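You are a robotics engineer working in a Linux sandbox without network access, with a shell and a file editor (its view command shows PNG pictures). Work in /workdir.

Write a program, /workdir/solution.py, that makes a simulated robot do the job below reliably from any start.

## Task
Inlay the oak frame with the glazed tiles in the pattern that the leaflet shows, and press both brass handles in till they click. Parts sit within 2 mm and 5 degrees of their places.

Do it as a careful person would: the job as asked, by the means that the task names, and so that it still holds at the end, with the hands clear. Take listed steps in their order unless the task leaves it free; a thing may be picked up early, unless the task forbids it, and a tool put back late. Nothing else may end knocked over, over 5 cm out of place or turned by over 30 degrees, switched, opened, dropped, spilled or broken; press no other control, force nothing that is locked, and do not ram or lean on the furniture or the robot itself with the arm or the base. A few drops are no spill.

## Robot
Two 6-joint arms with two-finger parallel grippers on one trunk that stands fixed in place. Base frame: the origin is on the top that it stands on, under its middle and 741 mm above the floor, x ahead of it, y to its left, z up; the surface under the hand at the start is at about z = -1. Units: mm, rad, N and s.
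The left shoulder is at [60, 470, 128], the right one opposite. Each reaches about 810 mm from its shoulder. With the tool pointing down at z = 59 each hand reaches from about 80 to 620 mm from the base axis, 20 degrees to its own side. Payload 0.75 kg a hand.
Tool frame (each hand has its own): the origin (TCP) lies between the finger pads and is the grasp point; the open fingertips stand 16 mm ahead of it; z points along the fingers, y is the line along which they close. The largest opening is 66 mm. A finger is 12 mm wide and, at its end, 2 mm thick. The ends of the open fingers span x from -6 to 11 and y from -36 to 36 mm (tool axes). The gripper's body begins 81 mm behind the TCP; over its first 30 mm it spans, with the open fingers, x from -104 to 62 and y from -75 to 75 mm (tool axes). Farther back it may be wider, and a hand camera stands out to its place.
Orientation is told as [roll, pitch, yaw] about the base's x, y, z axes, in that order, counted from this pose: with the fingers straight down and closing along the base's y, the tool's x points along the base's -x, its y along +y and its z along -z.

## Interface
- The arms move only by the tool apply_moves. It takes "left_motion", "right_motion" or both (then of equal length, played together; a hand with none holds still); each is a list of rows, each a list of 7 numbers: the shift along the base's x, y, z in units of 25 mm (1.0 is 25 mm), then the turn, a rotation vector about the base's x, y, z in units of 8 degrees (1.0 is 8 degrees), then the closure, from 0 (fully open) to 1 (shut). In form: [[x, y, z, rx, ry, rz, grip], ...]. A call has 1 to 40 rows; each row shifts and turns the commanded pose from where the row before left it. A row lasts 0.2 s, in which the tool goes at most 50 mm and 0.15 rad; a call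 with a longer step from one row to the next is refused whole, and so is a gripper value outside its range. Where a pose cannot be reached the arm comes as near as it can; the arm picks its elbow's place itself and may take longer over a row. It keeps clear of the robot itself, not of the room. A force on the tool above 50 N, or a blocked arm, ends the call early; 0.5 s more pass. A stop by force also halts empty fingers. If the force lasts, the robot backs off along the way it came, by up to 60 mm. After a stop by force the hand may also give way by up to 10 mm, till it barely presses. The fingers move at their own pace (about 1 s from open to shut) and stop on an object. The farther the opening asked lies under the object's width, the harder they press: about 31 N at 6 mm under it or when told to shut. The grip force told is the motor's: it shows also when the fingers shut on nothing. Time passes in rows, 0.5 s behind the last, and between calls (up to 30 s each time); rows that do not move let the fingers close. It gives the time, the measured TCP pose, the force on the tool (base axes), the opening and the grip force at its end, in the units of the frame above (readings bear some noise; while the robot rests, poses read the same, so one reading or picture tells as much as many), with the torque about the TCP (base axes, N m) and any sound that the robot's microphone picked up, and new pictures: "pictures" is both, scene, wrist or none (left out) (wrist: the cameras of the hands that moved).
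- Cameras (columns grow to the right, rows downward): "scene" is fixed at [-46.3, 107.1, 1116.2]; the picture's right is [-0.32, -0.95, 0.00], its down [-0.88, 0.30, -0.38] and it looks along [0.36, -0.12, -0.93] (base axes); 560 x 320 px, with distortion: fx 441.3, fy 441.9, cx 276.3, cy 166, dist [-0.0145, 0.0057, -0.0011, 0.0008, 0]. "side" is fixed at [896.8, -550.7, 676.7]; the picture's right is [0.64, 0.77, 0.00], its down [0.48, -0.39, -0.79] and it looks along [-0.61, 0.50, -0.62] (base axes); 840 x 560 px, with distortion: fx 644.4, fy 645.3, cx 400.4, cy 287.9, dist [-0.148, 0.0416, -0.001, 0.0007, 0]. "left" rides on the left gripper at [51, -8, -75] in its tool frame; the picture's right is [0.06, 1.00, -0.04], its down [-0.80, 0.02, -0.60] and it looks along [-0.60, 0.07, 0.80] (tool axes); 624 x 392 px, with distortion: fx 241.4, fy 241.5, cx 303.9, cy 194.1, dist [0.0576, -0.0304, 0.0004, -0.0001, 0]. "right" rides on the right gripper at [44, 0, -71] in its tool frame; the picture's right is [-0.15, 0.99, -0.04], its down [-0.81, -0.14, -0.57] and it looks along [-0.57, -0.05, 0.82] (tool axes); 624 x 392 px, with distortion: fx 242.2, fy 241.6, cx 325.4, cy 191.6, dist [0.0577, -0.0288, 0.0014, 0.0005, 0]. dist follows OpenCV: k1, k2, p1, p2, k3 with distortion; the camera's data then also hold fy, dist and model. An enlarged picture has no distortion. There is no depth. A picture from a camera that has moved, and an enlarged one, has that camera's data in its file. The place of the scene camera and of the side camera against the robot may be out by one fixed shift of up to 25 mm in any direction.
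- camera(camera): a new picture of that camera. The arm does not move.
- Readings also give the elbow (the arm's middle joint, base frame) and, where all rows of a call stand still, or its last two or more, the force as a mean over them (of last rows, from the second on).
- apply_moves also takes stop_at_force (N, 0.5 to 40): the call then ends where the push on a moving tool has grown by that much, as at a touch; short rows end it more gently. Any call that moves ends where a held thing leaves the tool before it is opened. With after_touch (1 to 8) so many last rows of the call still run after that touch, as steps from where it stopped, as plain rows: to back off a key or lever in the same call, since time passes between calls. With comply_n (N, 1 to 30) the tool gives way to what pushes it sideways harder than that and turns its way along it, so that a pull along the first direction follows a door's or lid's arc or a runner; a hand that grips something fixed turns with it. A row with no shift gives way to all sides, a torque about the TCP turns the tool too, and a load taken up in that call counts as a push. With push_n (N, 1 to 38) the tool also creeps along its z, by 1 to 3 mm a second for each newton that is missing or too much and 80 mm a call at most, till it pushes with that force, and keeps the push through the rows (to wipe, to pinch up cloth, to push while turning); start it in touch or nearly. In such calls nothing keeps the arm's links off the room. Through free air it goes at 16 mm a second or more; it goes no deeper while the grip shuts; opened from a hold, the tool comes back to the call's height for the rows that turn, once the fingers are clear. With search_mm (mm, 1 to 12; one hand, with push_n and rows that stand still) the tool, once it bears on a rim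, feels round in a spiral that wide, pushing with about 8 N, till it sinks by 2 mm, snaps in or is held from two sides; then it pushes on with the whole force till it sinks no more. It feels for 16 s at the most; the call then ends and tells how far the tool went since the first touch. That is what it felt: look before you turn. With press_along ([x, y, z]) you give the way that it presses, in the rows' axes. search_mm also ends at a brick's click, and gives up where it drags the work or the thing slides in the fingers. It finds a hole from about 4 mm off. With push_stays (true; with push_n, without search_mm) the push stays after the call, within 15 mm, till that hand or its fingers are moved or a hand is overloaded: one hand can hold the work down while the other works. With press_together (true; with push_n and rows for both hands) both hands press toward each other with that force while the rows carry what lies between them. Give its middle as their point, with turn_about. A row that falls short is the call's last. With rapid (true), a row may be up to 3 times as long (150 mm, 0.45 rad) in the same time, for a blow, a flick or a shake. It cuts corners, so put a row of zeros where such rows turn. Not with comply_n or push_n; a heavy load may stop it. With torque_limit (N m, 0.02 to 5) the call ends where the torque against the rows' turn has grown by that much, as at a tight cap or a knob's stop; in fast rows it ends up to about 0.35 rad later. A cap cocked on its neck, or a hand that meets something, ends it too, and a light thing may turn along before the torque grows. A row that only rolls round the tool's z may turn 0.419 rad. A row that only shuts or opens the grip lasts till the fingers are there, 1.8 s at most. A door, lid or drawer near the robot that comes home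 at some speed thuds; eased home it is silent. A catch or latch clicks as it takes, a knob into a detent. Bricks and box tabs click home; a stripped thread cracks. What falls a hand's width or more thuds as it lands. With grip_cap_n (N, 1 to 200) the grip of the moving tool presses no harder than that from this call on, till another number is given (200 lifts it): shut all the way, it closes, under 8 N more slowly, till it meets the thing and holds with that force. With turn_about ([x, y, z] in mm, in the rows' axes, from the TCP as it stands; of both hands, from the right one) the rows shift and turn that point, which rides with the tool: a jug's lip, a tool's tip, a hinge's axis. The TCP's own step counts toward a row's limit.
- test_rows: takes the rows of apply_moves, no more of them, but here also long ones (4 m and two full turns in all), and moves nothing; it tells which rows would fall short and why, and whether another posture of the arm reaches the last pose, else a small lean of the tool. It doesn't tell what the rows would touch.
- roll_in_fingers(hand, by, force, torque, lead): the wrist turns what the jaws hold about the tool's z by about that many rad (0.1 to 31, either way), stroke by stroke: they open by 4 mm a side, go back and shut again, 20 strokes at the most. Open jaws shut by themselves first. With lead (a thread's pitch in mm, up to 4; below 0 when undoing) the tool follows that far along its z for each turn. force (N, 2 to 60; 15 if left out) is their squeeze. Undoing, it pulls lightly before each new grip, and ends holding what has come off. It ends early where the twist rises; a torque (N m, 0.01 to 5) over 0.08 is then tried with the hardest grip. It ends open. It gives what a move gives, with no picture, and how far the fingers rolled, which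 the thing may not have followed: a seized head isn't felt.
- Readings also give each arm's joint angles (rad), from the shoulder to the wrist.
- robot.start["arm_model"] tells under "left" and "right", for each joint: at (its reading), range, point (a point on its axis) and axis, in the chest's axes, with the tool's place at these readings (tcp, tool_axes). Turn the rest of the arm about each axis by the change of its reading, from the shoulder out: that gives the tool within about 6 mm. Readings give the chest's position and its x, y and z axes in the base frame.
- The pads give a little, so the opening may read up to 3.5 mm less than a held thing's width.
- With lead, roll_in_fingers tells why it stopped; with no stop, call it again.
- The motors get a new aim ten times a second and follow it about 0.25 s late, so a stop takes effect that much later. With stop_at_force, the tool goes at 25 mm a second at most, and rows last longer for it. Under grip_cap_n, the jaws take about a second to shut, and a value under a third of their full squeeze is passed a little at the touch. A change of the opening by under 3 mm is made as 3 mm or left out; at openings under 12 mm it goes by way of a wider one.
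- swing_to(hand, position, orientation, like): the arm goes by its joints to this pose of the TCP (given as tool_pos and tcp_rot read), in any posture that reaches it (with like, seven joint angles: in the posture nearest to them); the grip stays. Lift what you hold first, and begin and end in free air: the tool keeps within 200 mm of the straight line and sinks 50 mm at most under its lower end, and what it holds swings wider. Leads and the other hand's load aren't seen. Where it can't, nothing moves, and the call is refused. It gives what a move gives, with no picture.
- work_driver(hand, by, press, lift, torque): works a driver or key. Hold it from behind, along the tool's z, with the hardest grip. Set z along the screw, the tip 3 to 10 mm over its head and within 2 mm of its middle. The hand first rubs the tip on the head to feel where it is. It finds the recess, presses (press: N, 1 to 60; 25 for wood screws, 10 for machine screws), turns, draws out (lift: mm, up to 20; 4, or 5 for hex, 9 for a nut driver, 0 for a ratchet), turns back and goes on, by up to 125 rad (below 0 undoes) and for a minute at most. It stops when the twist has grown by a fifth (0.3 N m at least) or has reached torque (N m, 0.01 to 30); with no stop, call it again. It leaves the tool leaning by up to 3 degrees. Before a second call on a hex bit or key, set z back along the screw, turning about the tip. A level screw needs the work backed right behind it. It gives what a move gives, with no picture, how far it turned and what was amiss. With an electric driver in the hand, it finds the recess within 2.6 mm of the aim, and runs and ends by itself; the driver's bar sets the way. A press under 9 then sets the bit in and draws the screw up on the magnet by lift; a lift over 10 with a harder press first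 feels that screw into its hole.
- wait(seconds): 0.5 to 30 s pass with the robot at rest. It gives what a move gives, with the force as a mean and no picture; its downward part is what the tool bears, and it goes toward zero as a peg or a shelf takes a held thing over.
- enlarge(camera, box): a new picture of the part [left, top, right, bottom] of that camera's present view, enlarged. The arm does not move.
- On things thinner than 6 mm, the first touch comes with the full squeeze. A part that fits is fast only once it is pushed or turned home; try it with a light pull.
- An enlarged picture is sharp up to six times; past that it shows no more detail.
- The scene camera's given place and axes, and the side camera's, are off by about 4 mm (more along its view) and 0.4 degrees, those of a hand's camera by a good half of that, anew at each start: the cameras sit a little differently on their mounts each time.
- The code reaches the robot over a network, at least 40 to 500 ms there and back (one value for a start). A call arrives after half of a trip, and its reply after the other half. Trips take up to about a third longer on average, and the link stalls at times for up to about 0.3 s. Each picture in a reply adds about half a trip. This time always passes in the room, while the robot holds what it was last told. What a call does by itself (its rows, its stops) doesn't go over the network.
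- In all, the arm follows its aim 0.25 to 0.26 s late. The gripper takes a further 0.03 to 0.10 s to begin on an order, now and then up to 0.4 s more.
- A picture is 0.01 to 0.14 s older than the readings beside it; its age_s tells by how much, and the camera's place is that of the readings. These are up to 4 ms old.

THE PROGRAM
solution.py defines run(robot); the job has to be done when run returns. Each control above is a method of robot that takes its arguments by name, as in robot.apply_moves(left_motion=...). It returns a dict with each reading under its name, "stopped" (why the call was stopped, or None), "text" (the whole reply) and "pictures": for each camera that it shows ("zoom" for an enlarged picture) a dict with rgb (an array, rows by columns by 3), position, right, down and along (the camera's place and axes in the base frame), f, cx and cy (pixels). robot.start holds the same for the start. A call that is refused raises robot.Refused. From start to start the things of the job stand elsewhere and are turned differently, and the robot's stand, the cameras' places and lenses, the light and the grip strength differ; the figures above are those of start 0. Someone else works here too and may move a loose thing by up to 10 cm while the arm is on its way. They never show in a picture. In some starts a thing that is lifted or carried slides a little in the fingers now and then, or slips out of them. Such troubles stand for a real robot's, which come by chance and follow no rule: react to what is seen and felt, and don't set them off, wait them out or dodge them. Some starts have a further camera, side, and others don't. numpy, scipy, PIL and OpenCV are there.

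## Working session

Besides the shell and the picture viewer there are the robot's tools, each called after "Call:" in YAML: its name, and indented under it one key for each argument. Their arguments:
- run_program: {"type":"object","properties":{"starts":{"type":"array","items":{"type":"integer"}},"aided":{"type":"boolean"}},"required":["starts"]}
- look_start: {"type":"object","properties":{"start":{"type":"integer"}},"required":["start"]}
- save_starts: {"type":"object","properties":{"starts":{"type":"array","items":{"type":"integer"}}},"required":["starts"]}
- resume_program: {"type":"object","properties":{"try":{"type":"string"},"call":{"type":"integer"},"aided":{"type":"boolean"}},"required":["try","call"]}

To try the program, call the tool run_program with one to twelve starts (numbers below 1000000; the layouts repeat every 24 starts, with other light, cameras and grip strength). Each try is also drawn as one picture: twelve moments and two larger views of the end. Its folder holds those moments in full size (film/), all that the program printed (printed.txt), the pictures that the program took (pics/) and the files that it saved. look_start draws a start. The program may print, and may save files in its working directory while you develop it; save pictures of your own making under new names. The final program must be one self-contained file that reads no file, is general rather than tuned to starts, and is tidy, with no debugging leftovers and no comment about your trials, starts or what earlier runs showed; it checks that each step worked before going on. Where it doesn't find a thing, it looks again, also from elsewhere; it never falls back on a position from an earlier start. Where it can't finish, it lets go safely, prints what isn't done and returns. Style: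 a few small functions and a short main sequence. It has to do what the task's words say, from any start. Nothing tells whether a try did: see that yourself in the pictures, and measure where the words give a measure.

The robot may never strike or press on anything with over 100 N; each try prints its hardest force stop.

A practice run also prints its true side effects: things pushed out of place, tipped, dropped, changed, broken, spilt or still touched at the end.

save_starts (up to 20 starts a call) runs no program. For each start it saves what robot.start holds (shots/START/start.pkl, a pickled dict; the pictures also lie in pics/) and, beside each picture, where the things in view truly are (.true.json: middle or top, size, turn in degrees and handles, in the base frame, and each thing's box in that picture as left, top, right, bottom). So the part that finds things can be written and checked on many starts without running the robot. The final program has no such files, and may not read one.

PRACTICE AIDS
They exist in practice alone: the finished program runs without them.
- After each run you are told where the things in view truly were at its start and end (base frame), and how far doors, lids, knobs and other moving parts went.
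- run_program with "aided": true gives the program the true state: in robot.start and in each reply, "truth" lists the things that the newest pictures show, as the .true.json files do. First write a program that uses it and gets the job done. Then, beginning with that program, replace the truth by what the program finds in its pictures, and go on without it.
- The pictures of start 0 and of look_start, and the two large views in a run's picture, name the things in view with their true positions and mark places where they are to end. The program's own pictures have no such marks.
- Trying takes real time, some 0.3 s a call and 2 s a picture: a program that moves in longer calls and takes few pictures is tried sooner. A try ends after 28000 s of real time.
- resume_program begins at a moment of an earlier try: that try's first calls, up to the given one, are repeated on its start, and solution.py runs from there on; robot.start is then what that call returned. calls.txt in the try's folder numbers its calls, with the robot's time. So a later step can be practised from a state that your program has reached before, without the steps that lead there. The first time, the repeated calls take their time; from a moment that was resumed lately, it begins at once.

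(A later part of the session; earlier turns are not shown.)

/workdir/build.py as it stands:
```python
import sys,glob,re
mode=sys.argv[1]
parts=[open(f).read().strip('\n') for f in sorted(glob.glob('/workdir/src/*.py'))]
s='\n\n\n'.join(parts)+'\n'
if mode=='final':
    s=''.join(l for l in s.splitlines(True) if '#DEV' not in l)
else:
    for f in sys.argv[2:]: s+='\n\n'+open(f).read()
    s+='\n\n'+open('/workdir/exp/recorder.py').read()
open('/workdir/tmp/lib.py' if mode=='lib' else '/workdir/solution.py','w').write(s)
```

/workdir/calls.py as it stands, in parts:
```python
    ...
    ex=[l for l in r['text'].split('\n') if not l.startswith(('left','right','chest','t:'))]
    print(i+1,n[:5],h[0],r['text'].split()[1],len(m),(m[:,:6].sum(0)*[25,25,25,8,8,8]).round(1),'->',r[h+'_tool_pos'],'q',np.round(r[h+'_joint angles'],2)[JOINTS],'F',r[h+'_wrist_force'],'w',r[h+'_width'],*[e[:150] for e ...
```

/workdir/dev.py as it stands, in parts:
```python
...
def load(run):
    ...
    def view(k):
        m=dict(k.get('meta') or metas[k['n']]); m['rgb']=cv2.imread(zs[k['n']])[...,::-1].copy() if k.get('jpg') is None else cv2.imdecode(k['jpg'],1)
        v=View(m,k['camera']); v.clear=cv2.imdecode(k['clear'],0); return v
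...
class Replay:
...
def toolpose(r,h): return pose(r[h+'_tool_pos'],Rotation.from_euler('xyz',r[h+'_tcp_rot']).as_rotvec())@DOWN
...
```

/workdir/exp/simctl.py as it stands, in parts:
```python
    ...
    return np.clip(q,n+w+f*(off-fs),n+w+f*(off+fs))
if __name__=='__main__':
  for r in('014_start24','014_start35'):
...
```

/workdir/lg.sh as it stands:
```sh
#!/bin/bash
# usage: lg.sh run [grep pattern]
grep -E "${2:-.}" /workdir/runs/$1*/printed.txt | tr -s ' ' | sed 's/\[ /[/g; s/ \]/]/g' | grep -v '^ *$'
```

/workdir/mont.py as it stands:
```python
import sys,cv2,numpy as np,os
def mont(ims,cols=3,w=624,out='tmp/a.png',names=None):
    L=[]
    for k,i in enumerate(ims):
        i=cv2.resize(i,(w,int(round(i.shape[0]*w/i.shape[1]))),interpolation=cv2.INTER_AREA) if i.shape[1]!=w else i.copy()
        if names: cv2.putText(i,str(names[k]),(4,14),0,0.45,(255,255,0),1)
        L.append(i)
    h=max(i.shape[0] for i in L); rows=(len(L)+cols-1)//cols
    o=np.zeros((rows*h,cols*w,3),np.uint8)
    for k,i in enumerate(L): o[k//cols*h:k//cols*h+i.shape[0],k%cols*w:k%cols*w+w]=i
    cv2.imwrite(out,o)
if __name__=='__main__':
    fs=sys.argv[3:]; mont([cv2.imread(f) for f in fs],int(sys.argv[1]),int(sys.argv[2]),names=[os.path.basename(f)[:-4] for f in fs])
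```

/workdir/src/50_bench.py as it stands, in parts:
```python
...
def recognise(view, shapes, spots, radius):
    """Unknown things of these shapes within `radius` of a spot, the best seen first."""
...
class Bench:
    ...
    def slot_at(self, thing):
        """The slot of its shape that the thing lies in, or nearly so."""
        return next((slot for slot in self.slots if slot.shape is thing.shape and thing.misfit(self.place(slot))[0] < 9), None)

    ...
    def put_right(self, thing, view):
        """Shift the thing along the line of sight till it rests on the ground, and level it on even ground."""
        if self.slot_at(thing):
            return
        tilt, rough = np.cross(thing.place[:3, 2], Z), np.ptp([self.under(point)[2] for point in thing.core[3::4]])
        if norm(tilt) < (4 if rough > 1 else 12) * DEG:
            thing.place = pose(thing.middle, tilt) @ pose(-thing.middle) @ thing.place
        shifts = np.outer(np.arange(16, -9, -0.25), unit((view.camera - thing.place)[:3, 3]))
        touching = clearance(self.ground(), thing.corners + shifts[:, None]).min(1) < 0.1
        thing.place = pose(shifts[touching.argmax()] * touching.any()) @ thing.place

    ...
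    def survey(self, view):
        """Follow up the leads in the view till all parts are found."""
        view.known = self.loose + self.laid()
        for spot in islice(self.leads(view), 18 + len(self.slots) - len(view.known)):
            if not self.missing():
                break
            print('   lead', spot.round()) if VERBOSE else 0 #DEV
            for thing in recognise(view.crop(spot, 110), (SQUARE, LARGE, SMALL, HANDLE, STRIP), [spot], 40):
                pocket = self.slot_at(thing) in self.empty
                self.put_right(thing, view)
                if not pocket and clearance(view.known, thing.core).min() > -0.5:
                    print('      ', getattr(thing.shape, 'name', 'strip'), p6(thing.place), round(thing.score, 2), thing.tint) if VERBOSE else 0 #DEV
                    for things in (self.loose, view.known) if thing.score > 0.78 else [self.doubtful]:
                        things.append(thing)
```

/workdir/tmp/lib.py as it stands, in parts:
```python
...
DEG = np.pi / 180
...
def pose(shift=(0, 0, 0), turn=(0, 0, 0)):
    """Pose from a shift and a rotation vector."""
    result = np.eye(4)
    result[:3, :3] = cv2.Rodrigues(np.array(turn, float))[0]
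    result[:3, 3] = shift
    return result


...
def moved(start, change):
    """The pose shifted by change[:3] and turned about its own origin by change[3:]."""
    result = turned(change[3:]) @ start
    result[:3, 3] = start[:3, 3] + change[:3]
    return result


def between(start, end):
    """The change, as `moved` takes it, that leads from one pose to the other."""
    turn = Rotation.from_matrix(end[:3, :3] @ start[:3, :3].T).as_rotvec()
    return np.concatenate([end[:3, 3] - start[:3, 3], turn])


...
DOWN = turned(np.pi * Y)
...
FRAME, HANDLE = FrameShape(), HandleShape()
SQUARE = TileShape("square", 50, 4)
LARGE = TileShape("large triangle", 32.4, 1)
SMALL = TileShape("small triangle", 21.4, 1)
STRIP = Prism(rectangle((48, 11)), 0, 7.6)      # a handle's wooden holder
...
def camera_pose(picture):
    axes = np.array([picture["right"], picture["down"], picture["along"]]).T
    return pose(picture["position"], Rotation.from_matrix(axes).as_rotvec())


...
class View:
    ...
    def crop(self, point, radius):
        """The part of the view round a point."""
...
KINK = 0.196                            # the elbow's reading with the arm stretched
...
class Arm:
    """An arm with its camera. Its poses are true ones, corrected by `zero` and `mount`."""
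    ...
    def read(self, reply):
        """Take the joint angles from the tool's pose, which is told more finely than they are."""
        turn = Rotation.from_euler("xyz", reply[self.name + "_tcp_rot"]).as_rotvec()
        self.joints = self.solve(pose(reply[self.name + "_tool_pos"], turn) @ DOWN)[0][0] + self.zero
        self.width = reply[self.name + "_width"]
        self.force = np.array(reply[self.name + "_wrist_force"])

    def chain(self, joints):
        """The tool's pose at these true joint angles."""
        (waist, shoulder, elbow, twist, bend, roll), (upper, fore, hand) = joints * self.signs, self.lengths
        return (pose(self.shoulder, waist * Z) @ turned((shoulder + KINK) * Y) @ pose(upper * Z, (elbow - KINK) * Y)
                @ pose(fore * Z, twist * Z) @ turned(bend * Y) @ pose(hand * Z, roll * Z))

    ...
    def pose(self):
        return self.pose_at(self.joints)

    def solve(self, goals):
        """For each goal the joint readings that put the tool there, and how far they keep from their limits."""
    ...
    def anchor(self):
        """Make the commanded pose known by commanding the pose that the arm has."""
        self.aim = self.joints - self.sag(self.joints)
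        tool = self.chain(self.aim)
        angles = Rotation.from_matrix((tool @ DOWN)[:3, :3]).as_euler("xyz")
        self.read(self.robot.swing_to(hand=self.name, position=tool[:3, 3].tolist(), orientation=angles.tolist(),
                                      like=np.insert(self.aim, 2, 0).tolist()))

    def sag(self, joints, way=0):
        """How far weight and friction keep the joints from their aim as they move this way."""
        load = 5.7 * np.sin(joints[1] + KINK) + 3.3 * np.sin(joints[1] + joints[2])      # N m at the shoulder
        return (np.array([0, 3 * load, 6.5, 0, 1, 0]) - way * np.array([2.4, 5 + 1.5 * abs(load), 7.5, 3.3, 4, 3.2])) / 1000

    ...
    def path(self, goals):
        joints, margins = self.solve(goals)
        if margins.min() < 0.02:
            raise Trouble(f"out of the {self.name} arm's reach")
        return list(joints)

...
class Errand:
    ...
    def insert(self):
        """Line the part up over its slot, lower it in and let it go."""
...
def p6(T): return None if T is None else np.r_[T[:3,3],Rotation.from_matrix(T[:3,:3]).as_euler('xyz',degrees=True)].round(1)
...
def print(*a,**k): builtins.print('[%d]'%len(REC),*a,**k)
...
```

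View /workdir/tmp/a.png

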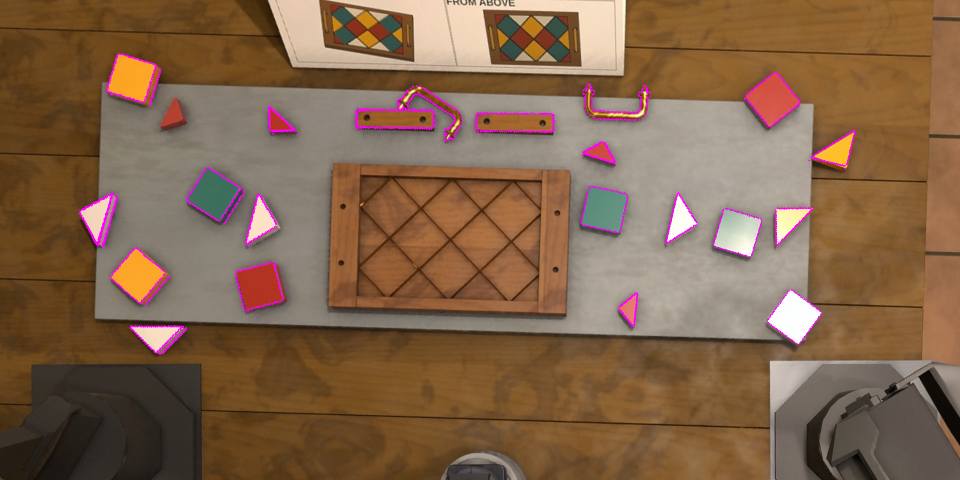

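```bash
cd /workdir && python3 - <<'E'
import re
p='src/50_bench.py'; s=open(p).read()
a=s.index("            for thing in recognise(view.crop(spot, 110)")
s=s[:a]+'''            things = recognise(view.crop(spot, 110), (SQUARE, LARGE, SMALL, HANDLE, STRIP), [spot], 40)
            things = [thing for thing in things if self.slot_at(thing) not in self.empty]
            if things and things[0].score > 0.78:
                self.put_right(things[0], view)
                self.loose.append(things[0])
                view.known.append(things[0])
                print('      ', getattr(things[0].shape, 'name', 'strip'), p6(things[0].place), round(things[0].score, 2), things[0].tint) if VERBOSE else 0 #DEV
            else:
                self.doubtful += {thing.shape: thing for thing in reversed(things)}.values()
'''
s=s.replace("np.arange(16, -9, -0.25)","np.arange(20, -30, -0.25)")
open(p,'w').write(s)
E
OMP_NUM_THREADS=1 python3 exp/t_survey.py 013_start24 013_start31 013_start35 015_start24 | grep -v renew; ./lg.sh 015_start31 'NEXT|plan|gripped|lowered|TROUBLE|SEAT' | cut -c1-200 | head -40
```

```text
t31 27 18s 22 [] tsq81/12 | DOUBT rsm71
t35 30 18s 22 [] bha86/95 yla87 rsm89 tsq85/15 | DOUBT 
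t24 38 26s 21 ['small triangle'] bha90/95 bha90/95 wla88 wla84 ysq88 | DOUBT rsm66/84 rsm68 rsm68/25 rsm76 ysq78/10
t24 28 20s 22 [] bha89/94 wla88 wla84 rsm80 ysq86 st88 | DOUBT wla77/87 wsq71/88
[119] NEXT brass handle [355.9 155.7 17.9 96. 0. 104.4] [0.36 0.98] t= None
[121] plan 1 left cost 26.2 pick [382.6 166.9 23.1 -1. 0.1 104.4] [0. 0. -3.5] put [336.6 92.8 39. -44. -0. 4.7]
[123] plan 1 left cost 26.3 pick [383.6 166.2 22.9 -0.5 -0.1 104.3] [0. 0. -3.5] put [336.6 92.8 39. -44. -0. 4.7]
[128] gripped [-0.36 0.45 0.06] 7.6 8.6 [-1.2 1.6 10.9]
[134] NEXT brass handle [331.3 109.2 15.7 52. -0. 4.7] [0.32 1.05] t= 276.2
[136] plan 0 left cost 13.7 pick [337.1 92.3 41. -2. -0. 4.2] [0. 0. -3.5] put [297.4 80.8 61.5 -56. 0. 4.7]
[138] plan 0 left cost 11.3 pick [337.4 93.1 41.9 -3.7 0. 4.3] [0. 0. -1.75] put [297.4 80.8 61.5 -56. 0. 4.7]
[144] gripped [0.04 -0.1 -0.94] 7.6 8.6 [-0.2 -1.7 0.5]
[163] lowered [2.64 3.4] [0.6 -2.4 6.1 -0.2 0.3 -0.3] [-1.3 -0.3 4.1]
[188] lowered [0.67 2.6] [0.5 -0.1 5.4 0.2 0.2 0.] [-0.4 0.4 3.1]
[192] TROUBLE the handle was lost from sight ['seat', 'track']
[217] NEXT brass handle [290.3 95.7 35.7 96. 0. 15.1] [0.33 0.9] t= None
[219] plan 1 left cost 26.0 pick [301. 71.2 41. -1.4 0.4 14.9] [0. 0. -3.5] put [336.3 93.7 39. -44. -0. 4.8]
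[221] plan 1 left cost 24.6 pick [302.3 70.2 41.1 -0.5 0.8 15.] [0. 0. -3.5] put [336.3 93.7 39. -44. -0. 4.8]
[226] gripped [0.34 0.34 -0.04] 7.6 8.6 [0.6 -0.5 4.7]
[232] NEXT brass handle [331. 110.1 15.7 52. -0. 4.8] [0.34 1.1] t= 426.9
[234] plan 0 left cost 13.0 pick [334.2 92.2 41.6 5.2 0.5 4.6] [0. 0. -3.5] put [319.7 -184.2 62.3 -48. -0. 4.8]
[236] plan 0 left cost 12.3 pick [335.3 92.3 41.7 5.6 0.8 5.] [0. 0. -3.5] put [319.7 -184.2 62.3 -48. -0. 4.8]
[246] gripped [-0.32 -0.13 -0.87] 7.6 8.6 [-0.6 1.5 1.6]
[273] lowered [0.43 1.08] [-0.1 -0.3 2. -0.3 -0.1 0.1] [3.4 -5. 0.2]
[277] SEAT brass handle at [-133. 0.] 0.47 1.77 [0.1 -0.2 1.7 -0.2 -0. 0.3] F0.65 [-0.3 -1.8 0.3 -0. 0. -0.2] F0.90 [-0.7 -1.2 -0.1 0. 0.2 0.1]
[293] SEAT brass handle at [-133. 0.] 0.86 1.18 [-0.4 0.4 0.9 -0.1 -0.4 -0.2] F0.91 [0.7 -1.4 -0. 0.1 -0. -0.1] F0.91 [-1.8 -0.3 -0.4 0.2 0. -0.2]
[311] SEAT brass handle at [-133. 0.] 0.54 1.17 [-0.2 0.4 1.1 -0.1 -0.1 0.1] F0.90 [0.7 -1.5 -0.1 0.1 -0. -0.1] F0.92 [-2.1 -0.1 -0.6 0.2 0.1 -0.3]
[331] SEAT brass handle at [-133. 0.] 0.5 1.09 [0. 0.3 0.9 0.2 -0.3 0.3] F0.88 [0.7 -1.1 -0.1 0.1 -0. 0.] F0.91 [-1.6 -0.4 -0.2 0.2 0.1 -0.2]
[347] TROUBLE the brass handle at [-133. 0.] does not go home ['seat']
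[413] NEXT brass handle [465.3 -151. 17.8 96. -0. -19.9] [0.11 0.3] t= None
[415] plan 1 right cost 29.5 pick [428.5 -148.6 26. 0.8 -13.8 69.7] [0. 0. -3.5] put [313.9 -221.4 28. 0. 30. -85.2]
[417] plan 1 right cost 29.0 pick [491.2 -178.7 26.5 2. 7.4 -111.5] [0. 0. 0.] put [244.5 -222.6 31.2 -0. -38. 94.8]
[419] plan 1 right cost 30.5 pick [430. -147.9 25.8 0.4 -14.7 69.7] [0. 0. -3.5] put [313.9 -221.4 28. 0. 30. -85.2]
[421] plan 1 right cost 29.2 pick [435.8 -169.5 22.3 -1.4 9.6 158.4] [0. 0. -4.76] put [298. -208.1 37.9 44.3 5.7 10.4]
[423] plan 1 right cost 30.0 pick [437.5 -170.3 22.7 -4.2 7.3 159.4] [0. 3. -4.76] put [298. -208.1 37.9 44.3 5.7 10.4]
[434] gripped [-0.11 -0.66 -1.2] 7.6 8.6 [-2.3 -3.6 3.]
[447] NEXT brass handle [279.6 -226.5 15.7 52. 0. -175.2] [0.36 1.1] t= 821.2
[449] plan 0 right cost 10.7 pick [281. -211.6 42.2 12.4 -0.4 4.5] [0. 0. 0.] put [321.2 -198.2 59.8 64. -0. 4.8]
[460] gripped [-0.78 -0.16 -0.84] 0.0 8.6 [2.2 1. 0.5]
[462] TROUBLE the handle was not gripped well ['pick']
[528] NEXT brass handle [283.4 -232.1 33.2 98.2 1.1 -176.5] [0.23 0.72] t= None
[530] plan 0 right cost 21.4 pick [243.1 -213.9 35.3 20.5 29.2 101.7] [0. 0. 0.] put [285.7 -190.6 49.3 -0. -66. 111.]
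[532] plan 1 right cost 25.2 pick [316. -211.5 37.5 0. 16.9 93.2] [0. 0. 0.] put [315.8 -206.4 31.9 -0. -30. 95.]
[537] gripped [-0.45 0.04 0.] 7.3 8.6 [0.9 1.9 3.2]
```

```bash
cd /workdir && ./lg.sh 015_start24 'NEXT|plan|gripped|lowered|TROUBLE|SEAT' | cut -c1-170 | head -40
```

```text
[85] NEXT brass handle [505.8 -167.5 18.1 96. -0. -91.7] [0.32 0.98] t= None
[87] plan 1 right cost 25.3 pick [476.9 -163.7 23.7 1.8 -1.4 88.4] [0. 0. -3.5] put [278.7 -108.6 38.6 44. 0. -1.6]
[89] plan 1 right cost 24.7 pick [477.6 -163.7 23.7 1.1 -1.1 88.] [0. 0. -3.5] put [278.7 -108.6 38.6 44. 0. -1.6]
[101] gripped [1.02 0.42 -0.07] 8.2 8.6 [0.3 0.5 2.3]
[108] NEXT brass handle [274.4 -124.7 15.8 52. 0. 178.4] [0.45 1.18] t= 144.9
[110] TROUBLE a handle is not where it was seen ['look_over', 'inspect']
[140] NEXT brass handle [272.3 -158.4 18. 96. -0. 177.1] [0.32 0.96] t= None
[143] plan 1 right cost 25.1 pick [277.2 -131.3 23.4 0.9 -0.6 -3.1] [0. 0. -3.5] put [278.7 -108.6 38.6 44. 0. -1.6]
[145] plan 1 right cost 23.8 pick [276.3 -130.8 23.5 -0.7 -1. -2.5] [0. 0. -3.5] put [278.7 -108.6 38.6 44. 0. -1.6]
[151] gripped [0.48 -0.36 -0.46] 8.2 8.6 [2. 2.4 0.2]
[164] NEXT brass handle [274.4 -124.7 15.8 52. 0. 178.4] [0.4 1.11] t= 239.1
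[166] plan 1 right cost 28.1 pick [309.7 -128.2 25.1 -0.8 5.2 85.1] [0. 0. -1.75] put [309.9 -118.9 31.3 0. -38. 88.4]
[168] plan 1 right cost 28.6 pick [241. -122.6 24.9 0.4 4.5 85.4] [0. 0. -1.75] put [240. -116.9 31.3 0. -38. 88.4]
[179] gripped [0.53 -1. -0.66] 7.8 8.6 [0.9 -0.8 -0.3]
[192] NEXT brass handle [274.4 -124.7 15.8 52. 0. 178.4] [0.4 1.11] t= 273.8
[194] plan 0 right cost 12.7 pick [281.7 -106.5 41.9 8.3 1. -1.6] [0. 0. -1.75] put [318.9 -101.3 59.9 64. 0. -1.6]
[196] plan 0 right cost 10.1 pick [280.3 -107.3 43.1 10.6 -0.6 -1.7] [0. 0. 0.] put [318.9 -101.3 59.9 64. 0. -1.6]
[208] gripped [-1.84 -0.11 -0.93] 8.2 8.6 [-0.2 0.2 6.1]
[269] lowered [2.98 4.43] [0.9 2.4 7.2 -0.1 0.3 0.5] [0.3 2. 4.2]
[329] lowered [2.74 3.81] [0.8 2.3 6.7 0.4 -0.1 0.4] [-2.7 -0.3 5.6]
[383] lowered [3.85 2.88] [3. 1.9 5.8 0. -0. 0.7] [-0.1 1.2 3.6]
[440] lowered [3.25 3.02] [3.1 0.1 5.8 -0. -0.3 0.6] [-0.9 1.2 4.]
[452] lowered [3.24 0.46] [0.3 -2.6 2.7 -0.2 0.3 0.9] [-2.7 -1. -0.7]
[452] TROUBLE the handle did not go in ['insert']
[509] NEXT brass handle [276.9 -128.1 18.9 54. -3.1 -179.1] [0.39 1.1] t= None
[511] plan 0 right cost 13.3 pick [281.7 -107. 41. 9.7 -0.1 -2.] [0. 0. -1.75] put [319.8 -98.7 59.9 64. 0. -1.7]
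[513] plan 0 right cost 12.5 pick [282. -107.5 41. 10.4 0.2 -1.9] [0. 0. -1.75] put [319.8 -98.7 59.9 64. 0. -1.7]
[522] gripped [-0.02 -0.57 -1.1] 8.2 8.6 [-0.2 1. 0.1]
[575] lowered [3.05 5.38] [-0.8 2.2 7.4 -0.4 -1.3 0.5] [0.2 3. 3.3]
[596] lowered [3.4 4.89] [0.4 2.8 7.2 -0.4 -1. 0.6] [-0.1 3.8 2.7]
[628] lowered [1.99 5.59] [-0.1 1.6 8.1 0.6 -0.7 0.4] [-4.4 -2.9 8.2]
[673] lowered [2.76 5.36] [0.7 2.3 7.7 -0.1 -0.9 0.5] [0.9 1.6 3.6]
[721] lowered [1.44 4.37] [0.2 1.1 7.2 -0.1 -0.3 0.4] [-1.8 -2.9 6.3]
[721] TROUBLE the handle did not go in ['insert']
[793] NEXT brass handle [470.8 71.8 18. 96. 0.1 56.5] [0.41 1.18] t= None
[796] plan 1 left cost 33.3 pick [489.9 49. 22.5 -5.9 7.8 56.5] [0. -3. -4.76] put [316.1 188.6 37.9 -52.3 4.9 -8.1]
[798] plan 1 left cost 31.5 pick [501. 92.6 26. 0.9 -3.3 -33.] [0. 0. -1.75] put [399.1 197.7 30.3 -0. -46. -91.7]
[800] plan 1 left cost 32.3 pick [502.5 69.9 24.1 -9.6 -6.3 57.8] [0. 0. -4.76] put [340. 188.7 38.6 -52.3 -4.9 4.6]
[802] plan 1 left cost 31.2 pick [501. 91.8 26.5 1.4 -2.7 -33.] [0. 0. -1.75] put [399.1 197.7 30.3 -0. -46. -91.7]
[804] plan 1 left cost 32.4 pick [501.3 92.8 24.8 -0.7 -2.9 -33.1] [0. 0. -3.5] put [399.1 197.7 30.3 -0. -46. -91.7]
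```

```bash
cd /workdir && cat calls.py; ls exp; cat > exp/t_sag.py <<'E'
import sys; sys.path.insert(0,"/workdir")
from dev import *
def data(run):
    st,rec,K,view=load(run); R=Replay(run); arms={n:Arm(R,n) for n in('left','right')}; cmd={}; out=[]; q={}; aimq={}
    for i,(name,kw,r) in enumerate(rec):
        if not isinstance(r,dict): continue
        for n,a in arms.items():
            if name=='swing_to' and kw['hand']==n:
                cmd[n]=pose(kw['position'],Rotation.from_euler('xyz',kw['orientation']).as_rotvec())@DOWN
            rows=kw.get(n+'_motion')
            if rows and n in cmd:
                a0=a.solve(cmd[n])[0][0]
                for row in rows: last=cmd[n]; cmd[n]=moved(cmd[n],np.array(row[:6])*np.repeat([25,8*DEG],3))
                a1=a.solve(cmd[n])[0][0]; q1=a.solve(toolpose(r,n))[0][0]
                if not r['stopped']: out.append(np.r_[i+1,len(rows),a.side,q[n]*a.signs,q1*a.signs,a0*a.signs,a1*a.signs,a.solve(last)[0][0]*a.signs,r[n+'_wrist_force']])
            if n+'_tool_pos' in r: q[n]=a.solve(toolpose(r,n))[0][0]
        if r.get('stopped'): cmd={}
    return np.array(out),arms['left']
def torques(a,q):
    "gravity lever (m) about each joint for points: elbow, wrist, tcp, tool x"
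    def pts(q):
        T=a.chain(q*a.signs); w=T[2,3]-a.lengths[2]*T[2,2]
        return np.array([a.lengths[0]*np.cos(q[1]+KINK),w-a.lengths[0]*np.cos(q[1]+KINK),100*T[2,2],100*T[2,0]])/1000
    return np.array([-(pts(q+d*1e-4)-pts(q))/1e-4 for d in np.eye(6)])
if __name__=='__main__':
  for run in sys.argv[1:]:
    D,a=data(run); q0,q1,a0,a1,al=[D[:,3+6*k:9+6*k] for k in range(5)]; G=np.array([torques(a,q) for q in q1])
    print(run,len(D))
    for j in range(6):
      for nm,m in (('small',(D[:,1]==1)&(abs(q1-q0)[:,j]>.0015)),('long',(D[:,1]>2)&(abs(a1-al)[:,j]>.002))):
        w=np.sign((q1-q0)[m,j] if nm=='small' else (a1-al)[m,j]); y=(q1-a1)[m,j]*1000
        cols={0:[],1:[0,1,2],2:[1,2],3:[2],4:[2,3],5:[3]}[j]
        A=np.c_[np.ones(m.sum()),w,G[m,j][:,cols]]
        c=least_squares(lambda c:A@c-y,np.zeros(A.shape[1]),loss='soft_l1').x
        cur=np.array([a.sag(q,ww)[j] for q,ww in zip(q1[m],w)])*1000
        print(' ',j,nm,m.sum(),c.round(1),'mad',(1.48*np.median(abs(A@c-y))).round(2),'now',(1.48*np.median(abs(cur-y))).round(2))
E
OMP_NUM_THREADS=1 python3 exp/t_sag.py 015_start24 015_start31 013_start35 | tr -s ' '
```

```text
import sys; sys.path.insert(0,"/workdir")
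from dev import *
st,rec,K,view=load(sys.argv[1])
for q in sys.argv[2:]:
  lo,hi=map(int,(q.split('-')*2)[:2])
  for i in range(lo-1,min(hi,len(rec))):
    n,kw,r=rec[i]
    if n in('enlarge','camera'): continue
    h='left' if 'left_motion' in kw or kw.get('hand')=='left' else 'right'
    if isinstance(r,str): print(i+1,n,'REFUSED',r); continue
    m=np.array(kw.get(h+'_motion',np.zeros((1,7))))
    ex=[l for l in r['text'].split('\n') if not l.startswith(('left','right','chest','t:'))]
    print(i+1,n[:5],h[0],r['text'].split()[1],len(m),(m[:,:6].sum(0)*[25,25,25,8,8,8]).round(1),'->',r[h+'_tool_pos'],'q',np.round(r[h+'_joint angles'],2)[JOINTS],'F',r[h+'_wrist_force'],'w',r[h+'_width'],*[e[:150] for e in ex])
an1.py
an2.py
an3.py
base.py
cal.py
e_fine.py
e_geom.py
e_handles.py
e_scan.py
e_short.py
fitfinger.py
fitgeo.py
fittile.py
jd.py
jd2.py
jd3.py
jd4.py
jd5.py
jd6.py
jd7.py
m1.py
m2.py
meas.py
recorder.py
simctl.py
simctl2.py
t_depth.py
t_plan.py
t_survey.py
015_start24 923
 0 small 139 [-6.5 -2.6] mad 3.04 now 10.24
 0 long 136 [-0.1 -2.3] mad 3.21 now 3.36
 1 small 83 [ 7. -6.2 69.2 -31.8 -62.5] mad 4.4 now 7.89
 1 long 202 [ 5.1 -13.2 22.4 28.3 26.3] mad 3.6 now 3.47
 2 small 113 [ 14. -3.6 -21.7 -143.8] mad 5.72 now 5.31
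 2 long 189 [-0.9 -7.6 32.4 13.6] mad 4.43 now 4.13
 3 small 329 [-6.9 -0.5 37.4] mad 8.22 now 11.71
 3 long 149 [-0.6 -4. 86.4] mad 3.07 now 5.34
 4 small 304 [ 2.6 -4.6 21. 39.6] mad 3.86 now 4.41
 4 long 184 [-0.7 -4.5 52.5 -8. ] mad 4.36 now 5.44
 5 small 330 [ 1.6 -1. -12.4] mad 6.12 now 6.68
 5 long 170 [ 1.2 -4.5 16.5] mad 5.29 now 5.5
015_start31 498
 0 small 18 [-1.6 -2. ] mad 2.93 now 2.25
 0 long 182 [ 0. -2.2] mad 3.01 now 2.88
 1 small 35 [ 17.3 -6.3 63.5 -65.9 12.8] mad 4.48 now 4.35
 1 long 218 [ 4.3 -10.3 31.6 19.1 52.6] mad 4.03 now 3.79
 2 small 45 [-18.5 -4.7 70.4 136.2] mad 4.45 now 7.03
 2 long 224 [-7. -8.6 56.2 5.6] mad 4.7 now 5.78
 3 small 78 [ -1.1 -1.3 165.2] mad 4.43 now 5.96
 3 long 167 [-0.2 -3.3 91.5] mad 2.86 now 4.28
 4 small 95 [ 2.1 -4.3 28.9 3. ] mad 4.88 now 4.46
 4 long 220 [-1. -4.7 54.5 -3.6] mad 4.1 now 5.71
 5 small 86 [ 0.8 0.3 -42.6] mad 6.68 now 8.2
 5 long 192 [ 0.2 -3.8 -3.8] mad 4.29 now 4.27
013_start35 366
 0 small 59 [ 0.5 -2. ] mad 2.32 now 2.43
 0 long 60 [ 0.1 -2.9] mad 3.5 now 3.29
 1 small 108 [-113.9 -16.1 -136.6 578.7 0.9] mad 10.34 now 10.44
 1 long 105 [ 4. -12.4 27.7 28. -37.8] mad 6.0 now 5.36
 2 small 170 [ 23.4 -4.7 -79.2 -122.5] mad 13.72 now 15.68
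 2 long 107 [-7.2 -8. 48.9 2.5] mad 7.66 now 6.59
 3 small 164 [ 0.5 -2.9 55.6] mad 3.82 now 3.82
 3 long 70 [ -0.6 -3.6 122.4] mad 3.91 now 5.1
 4 small 188 [ 3.4 -3.9 119.1 -5.3] mad 11.41 now 10.0
 4 long 107 [-0.1 -5.5 59.8 -7.4] mad 6.57 now 7.06
 5 small 157 [ -2.7 -1.7 901.4] mad 6.43 now 5.92
 5 long 80 [ -0.1 -5.5 -39.9] mad 6.49 now 6.79
```

```bash
cd /workdir && cat > exp/t_sag2.py <<'E'
import sys; sys.path.insert(0,"/workdir"); sys.path.insert(0,"/workdir/exp")
from t_sag import *
D,a=data(sys.argv[1]); lo,hi,st=map(int,sys.argv[2:5])
D=D[(D[:,0]>=lo)&(D[:,0]<=hi)&(D[:,2]==int(sys.argv[5]))]
q0,q1,a0,a1,al=[D[:,3+6*k:9+6*k] for k in range(5)]
res=[]
for i in range(len(D)):
    w=np.clip((q1-q0)[i]/.002,-1,1) if D[i,1]==1 else np.sign((a1-al)[i])
    r=(q1-a1)[i]-a.sag(q1[i],w)
    res.append(np.r_[r*1000,between(a.chain((q1[i]-r)*a.signs),a.chain(q1[i]*a.signs))*[1,1,1,1e3,1e3,1e3]])
res=np.array(res)
for i in range(0,len(D),st): print(int(D[i,0]),int(D[i:i+st,1].max()),q1[i].round(1),res[i:i+st,:6].mean(0).round(0),res[i:i+st,6:].mean(0).round(1))
E
OMP_NUM_THREADS=1 python3 exp/t_sag2.py 015_start24 140 730 12 -1 | tr -s ' '
```

```text
142 18 [ 1. 0.2 1.8 0. 1.2 -0.1] [-0. -1. 2. -5. -2. 2.] [-0.2 -0.8 -0.7 -2.9 -0.5 1.3]
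158 13 [ 0.8 0.2 2.2 1.3 0.5 -0.4] [-1. 0. 1. -6. -1. 5.] [-0. -0.6 -0.9 -3.2 0.4 0.2]
173 12 [ 1.1 0.3 1.8 -0. 1.1 -0.5] [-6. -3. 0. -1. 3. -5.] [ 2.2 -1.3 1.1 1. -2.9 -0.7]
186 15 [ 0.9 0.1 2.3 1.2 0.5 -1.8] [-8. -5. 1. 2. -1. -6.] [ 3.1 -1.1 1.6 4.3 -4.5 -4.3]
201 14 [1. 0.3 1.8 0.2 0.9 0.8] [-6. -4. -2. -1. -4. -5.] [ 2.8 -0.1 1.9 4.6 -4.9 -0.4]
215 1 [ 0.6 0.3 2.2 1.8 0.9 -0.9] [ -6. 6. -4. -11. -1. 4.] [ 1.8 -1.4 -2.5 -7.6 0.6 0.9]
231 4 [ 0.6 0.3 2.2 1.8 0.9 -1. ] [ -3. 2. -0. -12. -6. 5.] [ 0.3 -1.7 -2.9 -11.8 1.3 1.1]
243 5 [ 0.6 0.3 2.2 1.8 0.9 -0.9] [ -3. 2. -3. -10. -4. 6.] [ 1. -0.9 -1.5 -7.8 0.1 0.8]
269 3 [ 0.6 0.3 2.2 1.9 0.9 -1. ] [ -4. 3. -4. -10. -1. 5.] [ 1.4 -0.7 -1.1 -4.5 0.1 1.8]
281 1 [ 0.6 0.3 2.2 1.9 0.9 -1. ] [ -6. 5. -5. -15. -1. 7.] [ 1.8 -1.5 -2.3 -8.4 1.1 2.4]
295 1 [ 0.6 0.3 2.2 1.9 0.8 -1. ] [ -5. 3. -2. -13. -6. 6.] [ 1.5 -1.7 -2.4 -10.7 -0.1 -0.4]
309 6 [ 0.6 0.3 2.2 1.8 0.9 -0.9] [ -7. 6. -5. -12. 1. 3.] [ 2.1 -1.2 -1.8 -4.9 -0.6 2.2]
329 3 [ 0.6 0.3 2.2 1.9 0.9 -1. ] [ -5. 5. -3. -10. -1. 2.] [ 1.5 -1.3 -2.2 -6.9 -1.1 1.8]
341 1 [ 0.6 0.3 2.2 1.8 0.9 -1. ] [ -6. 5. -3. -11. -2. 3.] [ 1.7 -1.8 -2.8 -8.8 0.1 0.7]
355 1 [ 0.6 0.3 2.2 1.9 0.9 -1. ] [ -7. 6. -2. -12. -1. 3.] [ 1.6 -2. -3.1 -8.9 0.8 1.1]
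369 5 [ 0.6 0.3 2.2 1.9 0.9 -1. ] [-5. 5. -3. -6. 0. -0.] [ 1.8 -1.1 -1.9 -4. -0.3 -0.1]
385 1 [ 0.6 0.3 2.2 1.9 0.9 -1. ] [-7. 7. -1. -9. 1. -1.] [ 1.3 -1.9 -3.5 -7.5 1.2 1.5]
399 1 [ 0.6 0.3 2.2 1.9 0.9 -1. ] [ -7. 7. -0. -10. -1. -2.] [ 1.1 -2.3 -3.8 -9.4 -0. 1.6]
413 1 [ 0.6 0.3 2.2 1.9 0.9 -1. ] [ -6. 4. -2. -11. -2. 3.] [ 1.7 -1.9 -2.4 -8. 0.3 0. ]
427 5 [ 0.6 0.3 2.2 1.9 0.8 -1. ] [ -7. 7. -4. -11. -1. -0.] [ 2.1 -1.7 -3.1 -7.9 -1.5 1.7]
441 14 [ 0.6 0.3 2.2 1.9 0.8 -1. ] [-7. 4. -0. -7. -1. -1.] [ 1.6 -2.1 -2.3 -6. -0.6 -0.8]
457 23 [1. 0.3 1.8 0.1 0.9 0.9] [-1. 1. -1. -2. 1. -0.] [ 0.3 -0.3 -0.2 -1.5 -0. 1.2]
517 14 [1. 0.3 1.8 0.1 0.9 0.9] [-1. 2. -2. -6. -1. 4.] [ 0.4 -0.5 -1. -5.6 0.2 -0.1]
531 4 [ 0.6 0.3 2.2 1.8 0.9 -0.9] [-1. 0. 0. -6. -9. 5.] [ 0.6 -1. -2. -10.4 1. -3.1]
547 1 [ 0.6 0.3 2.2 1.9 0.9 -1. ] [-0. 0. -1. -5. -6. 0.] [ 0.4 -0.5 -1.1 -6.7 -3. 0.4]
563 5 [ 0.6 0.3 2.2 1.9 0.9 -1. ] [ 1. -2. -1. -7. -8. 2.] [ 0.2 -0.3 -0.5 -7.4 -4.6 1.1]
577 1 [ 0.6 0.3 2.2 1.9 0.9 -1. ] [-1. 1. 0. -9. -5. 5.] [ 0. -1. -1.8 -8.7 1.5 0.7]
591 5 [ 0.6 0.3 2.2 1.9 0.9 -0.9] [ 1. -3. -1. -7. -7. 4.] [ 0.3 -0.2 0.1 -6. -3.7 0.6]
607 1 [ 0.6 0.3 2.2 1.9 0.9 -0.9] [ 0. 0. 0. -13. -9. 8.] [ -0.6 -1.1 -2.7 -13.9 1.5 2.2]
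619 5 [ 0.6 0.3 2.2 1.8 0.9 -0.9] [ 0. -3. 0. -10. -7. 6.] [-0.4 -0.7 -0.8 -8.5 -1.5 2.4]
635 1 [ 0.6 0.3 2.2 1.9 0.9 -0.9] [ 0. -0. 0. -14. -10. 12.] [ -0.6 -1.1 -2.7 -14.5 4.3 1. ]
649 1 [ 0.6 0.3 2.2 1.9 0.9 -0.9] [ -0. 0. -0. -12. -10. 13.] [ -0.3 -1.1 -2.6 -13.8 5.9 -1.1]
661 5 [ 0.6 0.3 2.2 1.9 0.9 -0.9] [ 1. -3. -1. -6. -6. 5.] [ 0.1 -0. 0. -5.5 -2.2 0.7]
677 1 [ 0.6 0.3 2.2 1.8 0.9 -0.9] [ 0. 0. 0. -11. -10. 9.] [ -0.3 -1.1 -2.7 -14. 2.5 0.1]
689 2 [ 0.6 0.3 2.2 1.8 0.9 -0.9] [-0. 1. -1. -8. -8. 7.] [ 0.2 -0.6 -2.2 -10. 2.7 -0.7]
705 1 [ 0.5 0.4 2.2 1.9 1.2 -1.1] [ -1. 0. -1. -4. -13. 8.] [ 1. -0.5 -2.4 -12.8 4. -4.6]
717 17 [ 0.5 0.4 2.2 1.9 1.2 -1.1] [-2. -2. -1. -1. -0. -1.] [ 0.8 -0.5 0.8 -0.7 -1.1 0.8]
```

```bash
cd /workdir && OMP_NUM_THREADS=1 python3 exp/t_sag2.py 015_start24 164 190 1 -1 | tr -s ' ' | cut -c1-100; python3 calls.py 015_start24 172-181 | cut -c1-220
```

```text
164 4 [ 0.7 0.1 2.3 1.2 0.6 -0.3] [ 3. 5. 4. 8. -7. -8.] [-0.8 -0.1 -2.8 -3.5 0.3 -1.3]
165 13 [ 1. 0.3 1.6 0. 1.3 -0.1] [-6. 2. -1. 4. 1. -4.] [ 1.5 -1. -0.4 0.4 4.7 -4.1]
167 6 [ 1. 0.4 1.6 -0. 1.3 -0.6] [-1. 5. 2. 4. -3. 5.] [-0.4 0.1 -2.7 -0.9 4.5 -6.8]
169 7 [ 1.1 0.3 1.8 -0. 1.1 -0.4] [-0. -5. 6. 2. -7. 2.] [-0.3 -0.1 0.6 6.2 -1.5 -3.2]
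171 1 [ 1.1 0.3 1.8 -0. 1.1 -0.4] [-3. 0. 1. 1. -4. 4.] [ 1. 0.1 -0.3 2.8 -1.4 -7. ]
172 5 [ 1.1 0.4 1.8 -0. 1.1 -0.4] [-5. 1. -1. -0. 2. -3.] [ 1.5 -1. -0.1 -2. 1.1 -1.3]
173 1 [ 1.1 0.3 1.8 -0. 1.1 -0.5] [-3. -4. 4. -2. 1. -2.] [ 0.8 -1.7 0.8 -1.3 -1. -0.1]
174 1 [ 1.1 0.4 1.8 -0. 1.1 -0.5] [-3. 5. -4. -4. 8. -1.] [ 1.2 -1.2 -0.7 -9.1 1.5 0.3]
175 1 [ 1.1 0.4 1.8 -0. 1.1 -0.5] [-0. 2. -2. -9. 1. 4.] [ 1.7 -0.5 -0.3 -4.6 -7.1 0.6]
176 1 [ 1.1 0.4 1.8 -0. 1.1 -0.5] [ -1. -2. 2. -10. -0. 4.] [ 1.6 -1.3 0.3 -4.1 -8. 0.9]
177 1 [ 1.1 0.3 1.8 0. 1.1 -0.5] [-7. -6. 3. 2. -2. -6.] [ 2.1 -1.3 1.4 5.5 0. -2.7]
178 1 [ 1.1 0.3 1.8 0. 1.1 -0.5] [-6. 1. -3. -3. 6. -2.] [ 2.3 -1.5 0.3 -5. 0.3 -2.4]
179 2 [ 1.1 0.3 1.8 0. 1.1 -0.5] [-6. 0. 0. -3. 3. -3.] [ 2.1 -1.9 -0.1 -3.7 -0.4 -1.6]
180 4 [ 1.1 0.3 1.8 0. 1.2 -0.5] [ 2. -3. 6. 1. -6. -4.] [-1.2 -0.1 -0.6 3.1 0.2 5. ]
182 12 [ 0.9 0.1 2.3 1.2 0.5 -1.7] [-11. -1. 7. -4. 3. -12.] [ 1.7 -4.2 -1.9 -5.8 -3.1 2.6]
183 1 [ 0.9 0.1 2.3 1.2 0.5 -1.8] [-15. -1. -6. 2. 6. -15.] [ 5.4 -0.7 2.3 7.3 -7.6 -0.9]
184 1 [ 0.9 0.1 2.3 1.2 0.5 -1.8] [-14. -8. -5. 2. 14. -14.] [ 3.9 -0.1 4.9 13.4 -4.8 3. ]
185 1 [ 0.9 0.1 2.3 1.2 0.5 -1.8] [-13. -17. 2. 9. 5. -6.] [ 4.4 -1. 6.7 16.6 -4.7 -13. ]
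186 1 [ 0.9 0.1 2.3 1.2 0.5 -1.8] [-13. -14. 3. 1. 5. -0.] [ 3.8 -2.2 4.6 9.5 -2.8 -10.6]
187 1 [ 0.9 0.1 2.3 1.2 0.5 -1.8] [-11. -11. 4. 13. -1. -14.] [ 4. -1.4 4. 11.6 -7.4 -10.9]
188 1 [ 0.9 0.1 2.3 1.2 0.5 -1.8] [-12. -12. -2. -3. -2. 0.] [ 5.7 -1. 4.8 9.1 -10.9 -11.2]
189 1 [ 0.9 0.1 2.3 1.2 0.5 -1.8] [-11. -14. 1. 6. -11. -11.] [ 6.8 -1.1 5.2 11.1 -19.9 -14.5]
190 1 [ 0.9 0.1 2.3 1.2 0.5 -1.8] [-13. -8. -3. -1. -1. -0.] [ 6.1 -0.9 3.9 8. -8.8 -12.6]
172 apply r 254.5 5 [ -1.   -4.7 -16.3  -0.4   0.2  -0.1] -> [240.6, -128.0, 28.1] q [ 1.09  0.35  1.8  -0.01  1.12 -0.45] F [-0.5, 0.6, 3.7] w 18.7
173 apply r 255.3 1 [ 0.8  4.   6.9  1.2 -0.  -0.2] -> [240.6, -128.0, 28.1] q [ 1.09  0.35  1.8  -0.01  1.12 -0.45] F [0.8, 0.1, 4.0] w 18.5
174 apply r 256.1 1 [-0.1  0.1 -0.   0.1  0.1 -0. ] -> [240.7, -128.0, 28.1] q [ 1.09  0.35  1.8  -0.    1.12 -0.45] F [0.3, 0.6, 3.5] w 18.5
175 apply r 256.9 1 [-0.5 -0.7  0.1 -0.2  0.3 -0. ] -> [240.7, -127.9, 28.1] q [ 1.09  0.35  1.8  -0.    1.12 -0.45] F [1.0, -1.0, 3.0] w 18.5
176 apply r 257.6 1 [-0.1  0.1  0.   0.   0.  -0. ] -> [240.7, -128.0, 28.1] q [ 1.09  0.35  1.8  -0.    1.12 -0.45] F [1.3, 2.2, 3.6] w 18.5
177 apply r 258.4 1 [-0.2  0.  -0.   0.   0.  -0. ] -> [240.7, -128.0, 28.2] q [ 1.08  0.35  1.8   0.    1.12 -0.46] F [-0.2, -1.1, 2.4] w 18.7
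178 apply r 259.2 1 [ 0.3  0.9  0.   0.5  0.3 -0. ] -> [240.8, -127.9, 28.3] q [ 1.08  0.35  1.8   0.01  1.12 -0.46] F [0.1, -0.9, 3.9] w 18.7
179 apply r 260.3 2 [0. 0. 0. 0. 0. 0.] -> [241.2, -127.9, 28.0] q [ 1.08  0.35  1.79  0.01  1.12 -0.47] F [0.9, -0.8, -0.3] w 7.8
180 apply r 261.7 4 [ 2.9 -0.1 32.1  0.6 -0.4 -0. ] -> [241.2, -128.7, 52.5] q [ 1.08  0.3   1.77  0.01  1.18 -0.47] F [0.1, 0.0, -4.7] w 7.8
```

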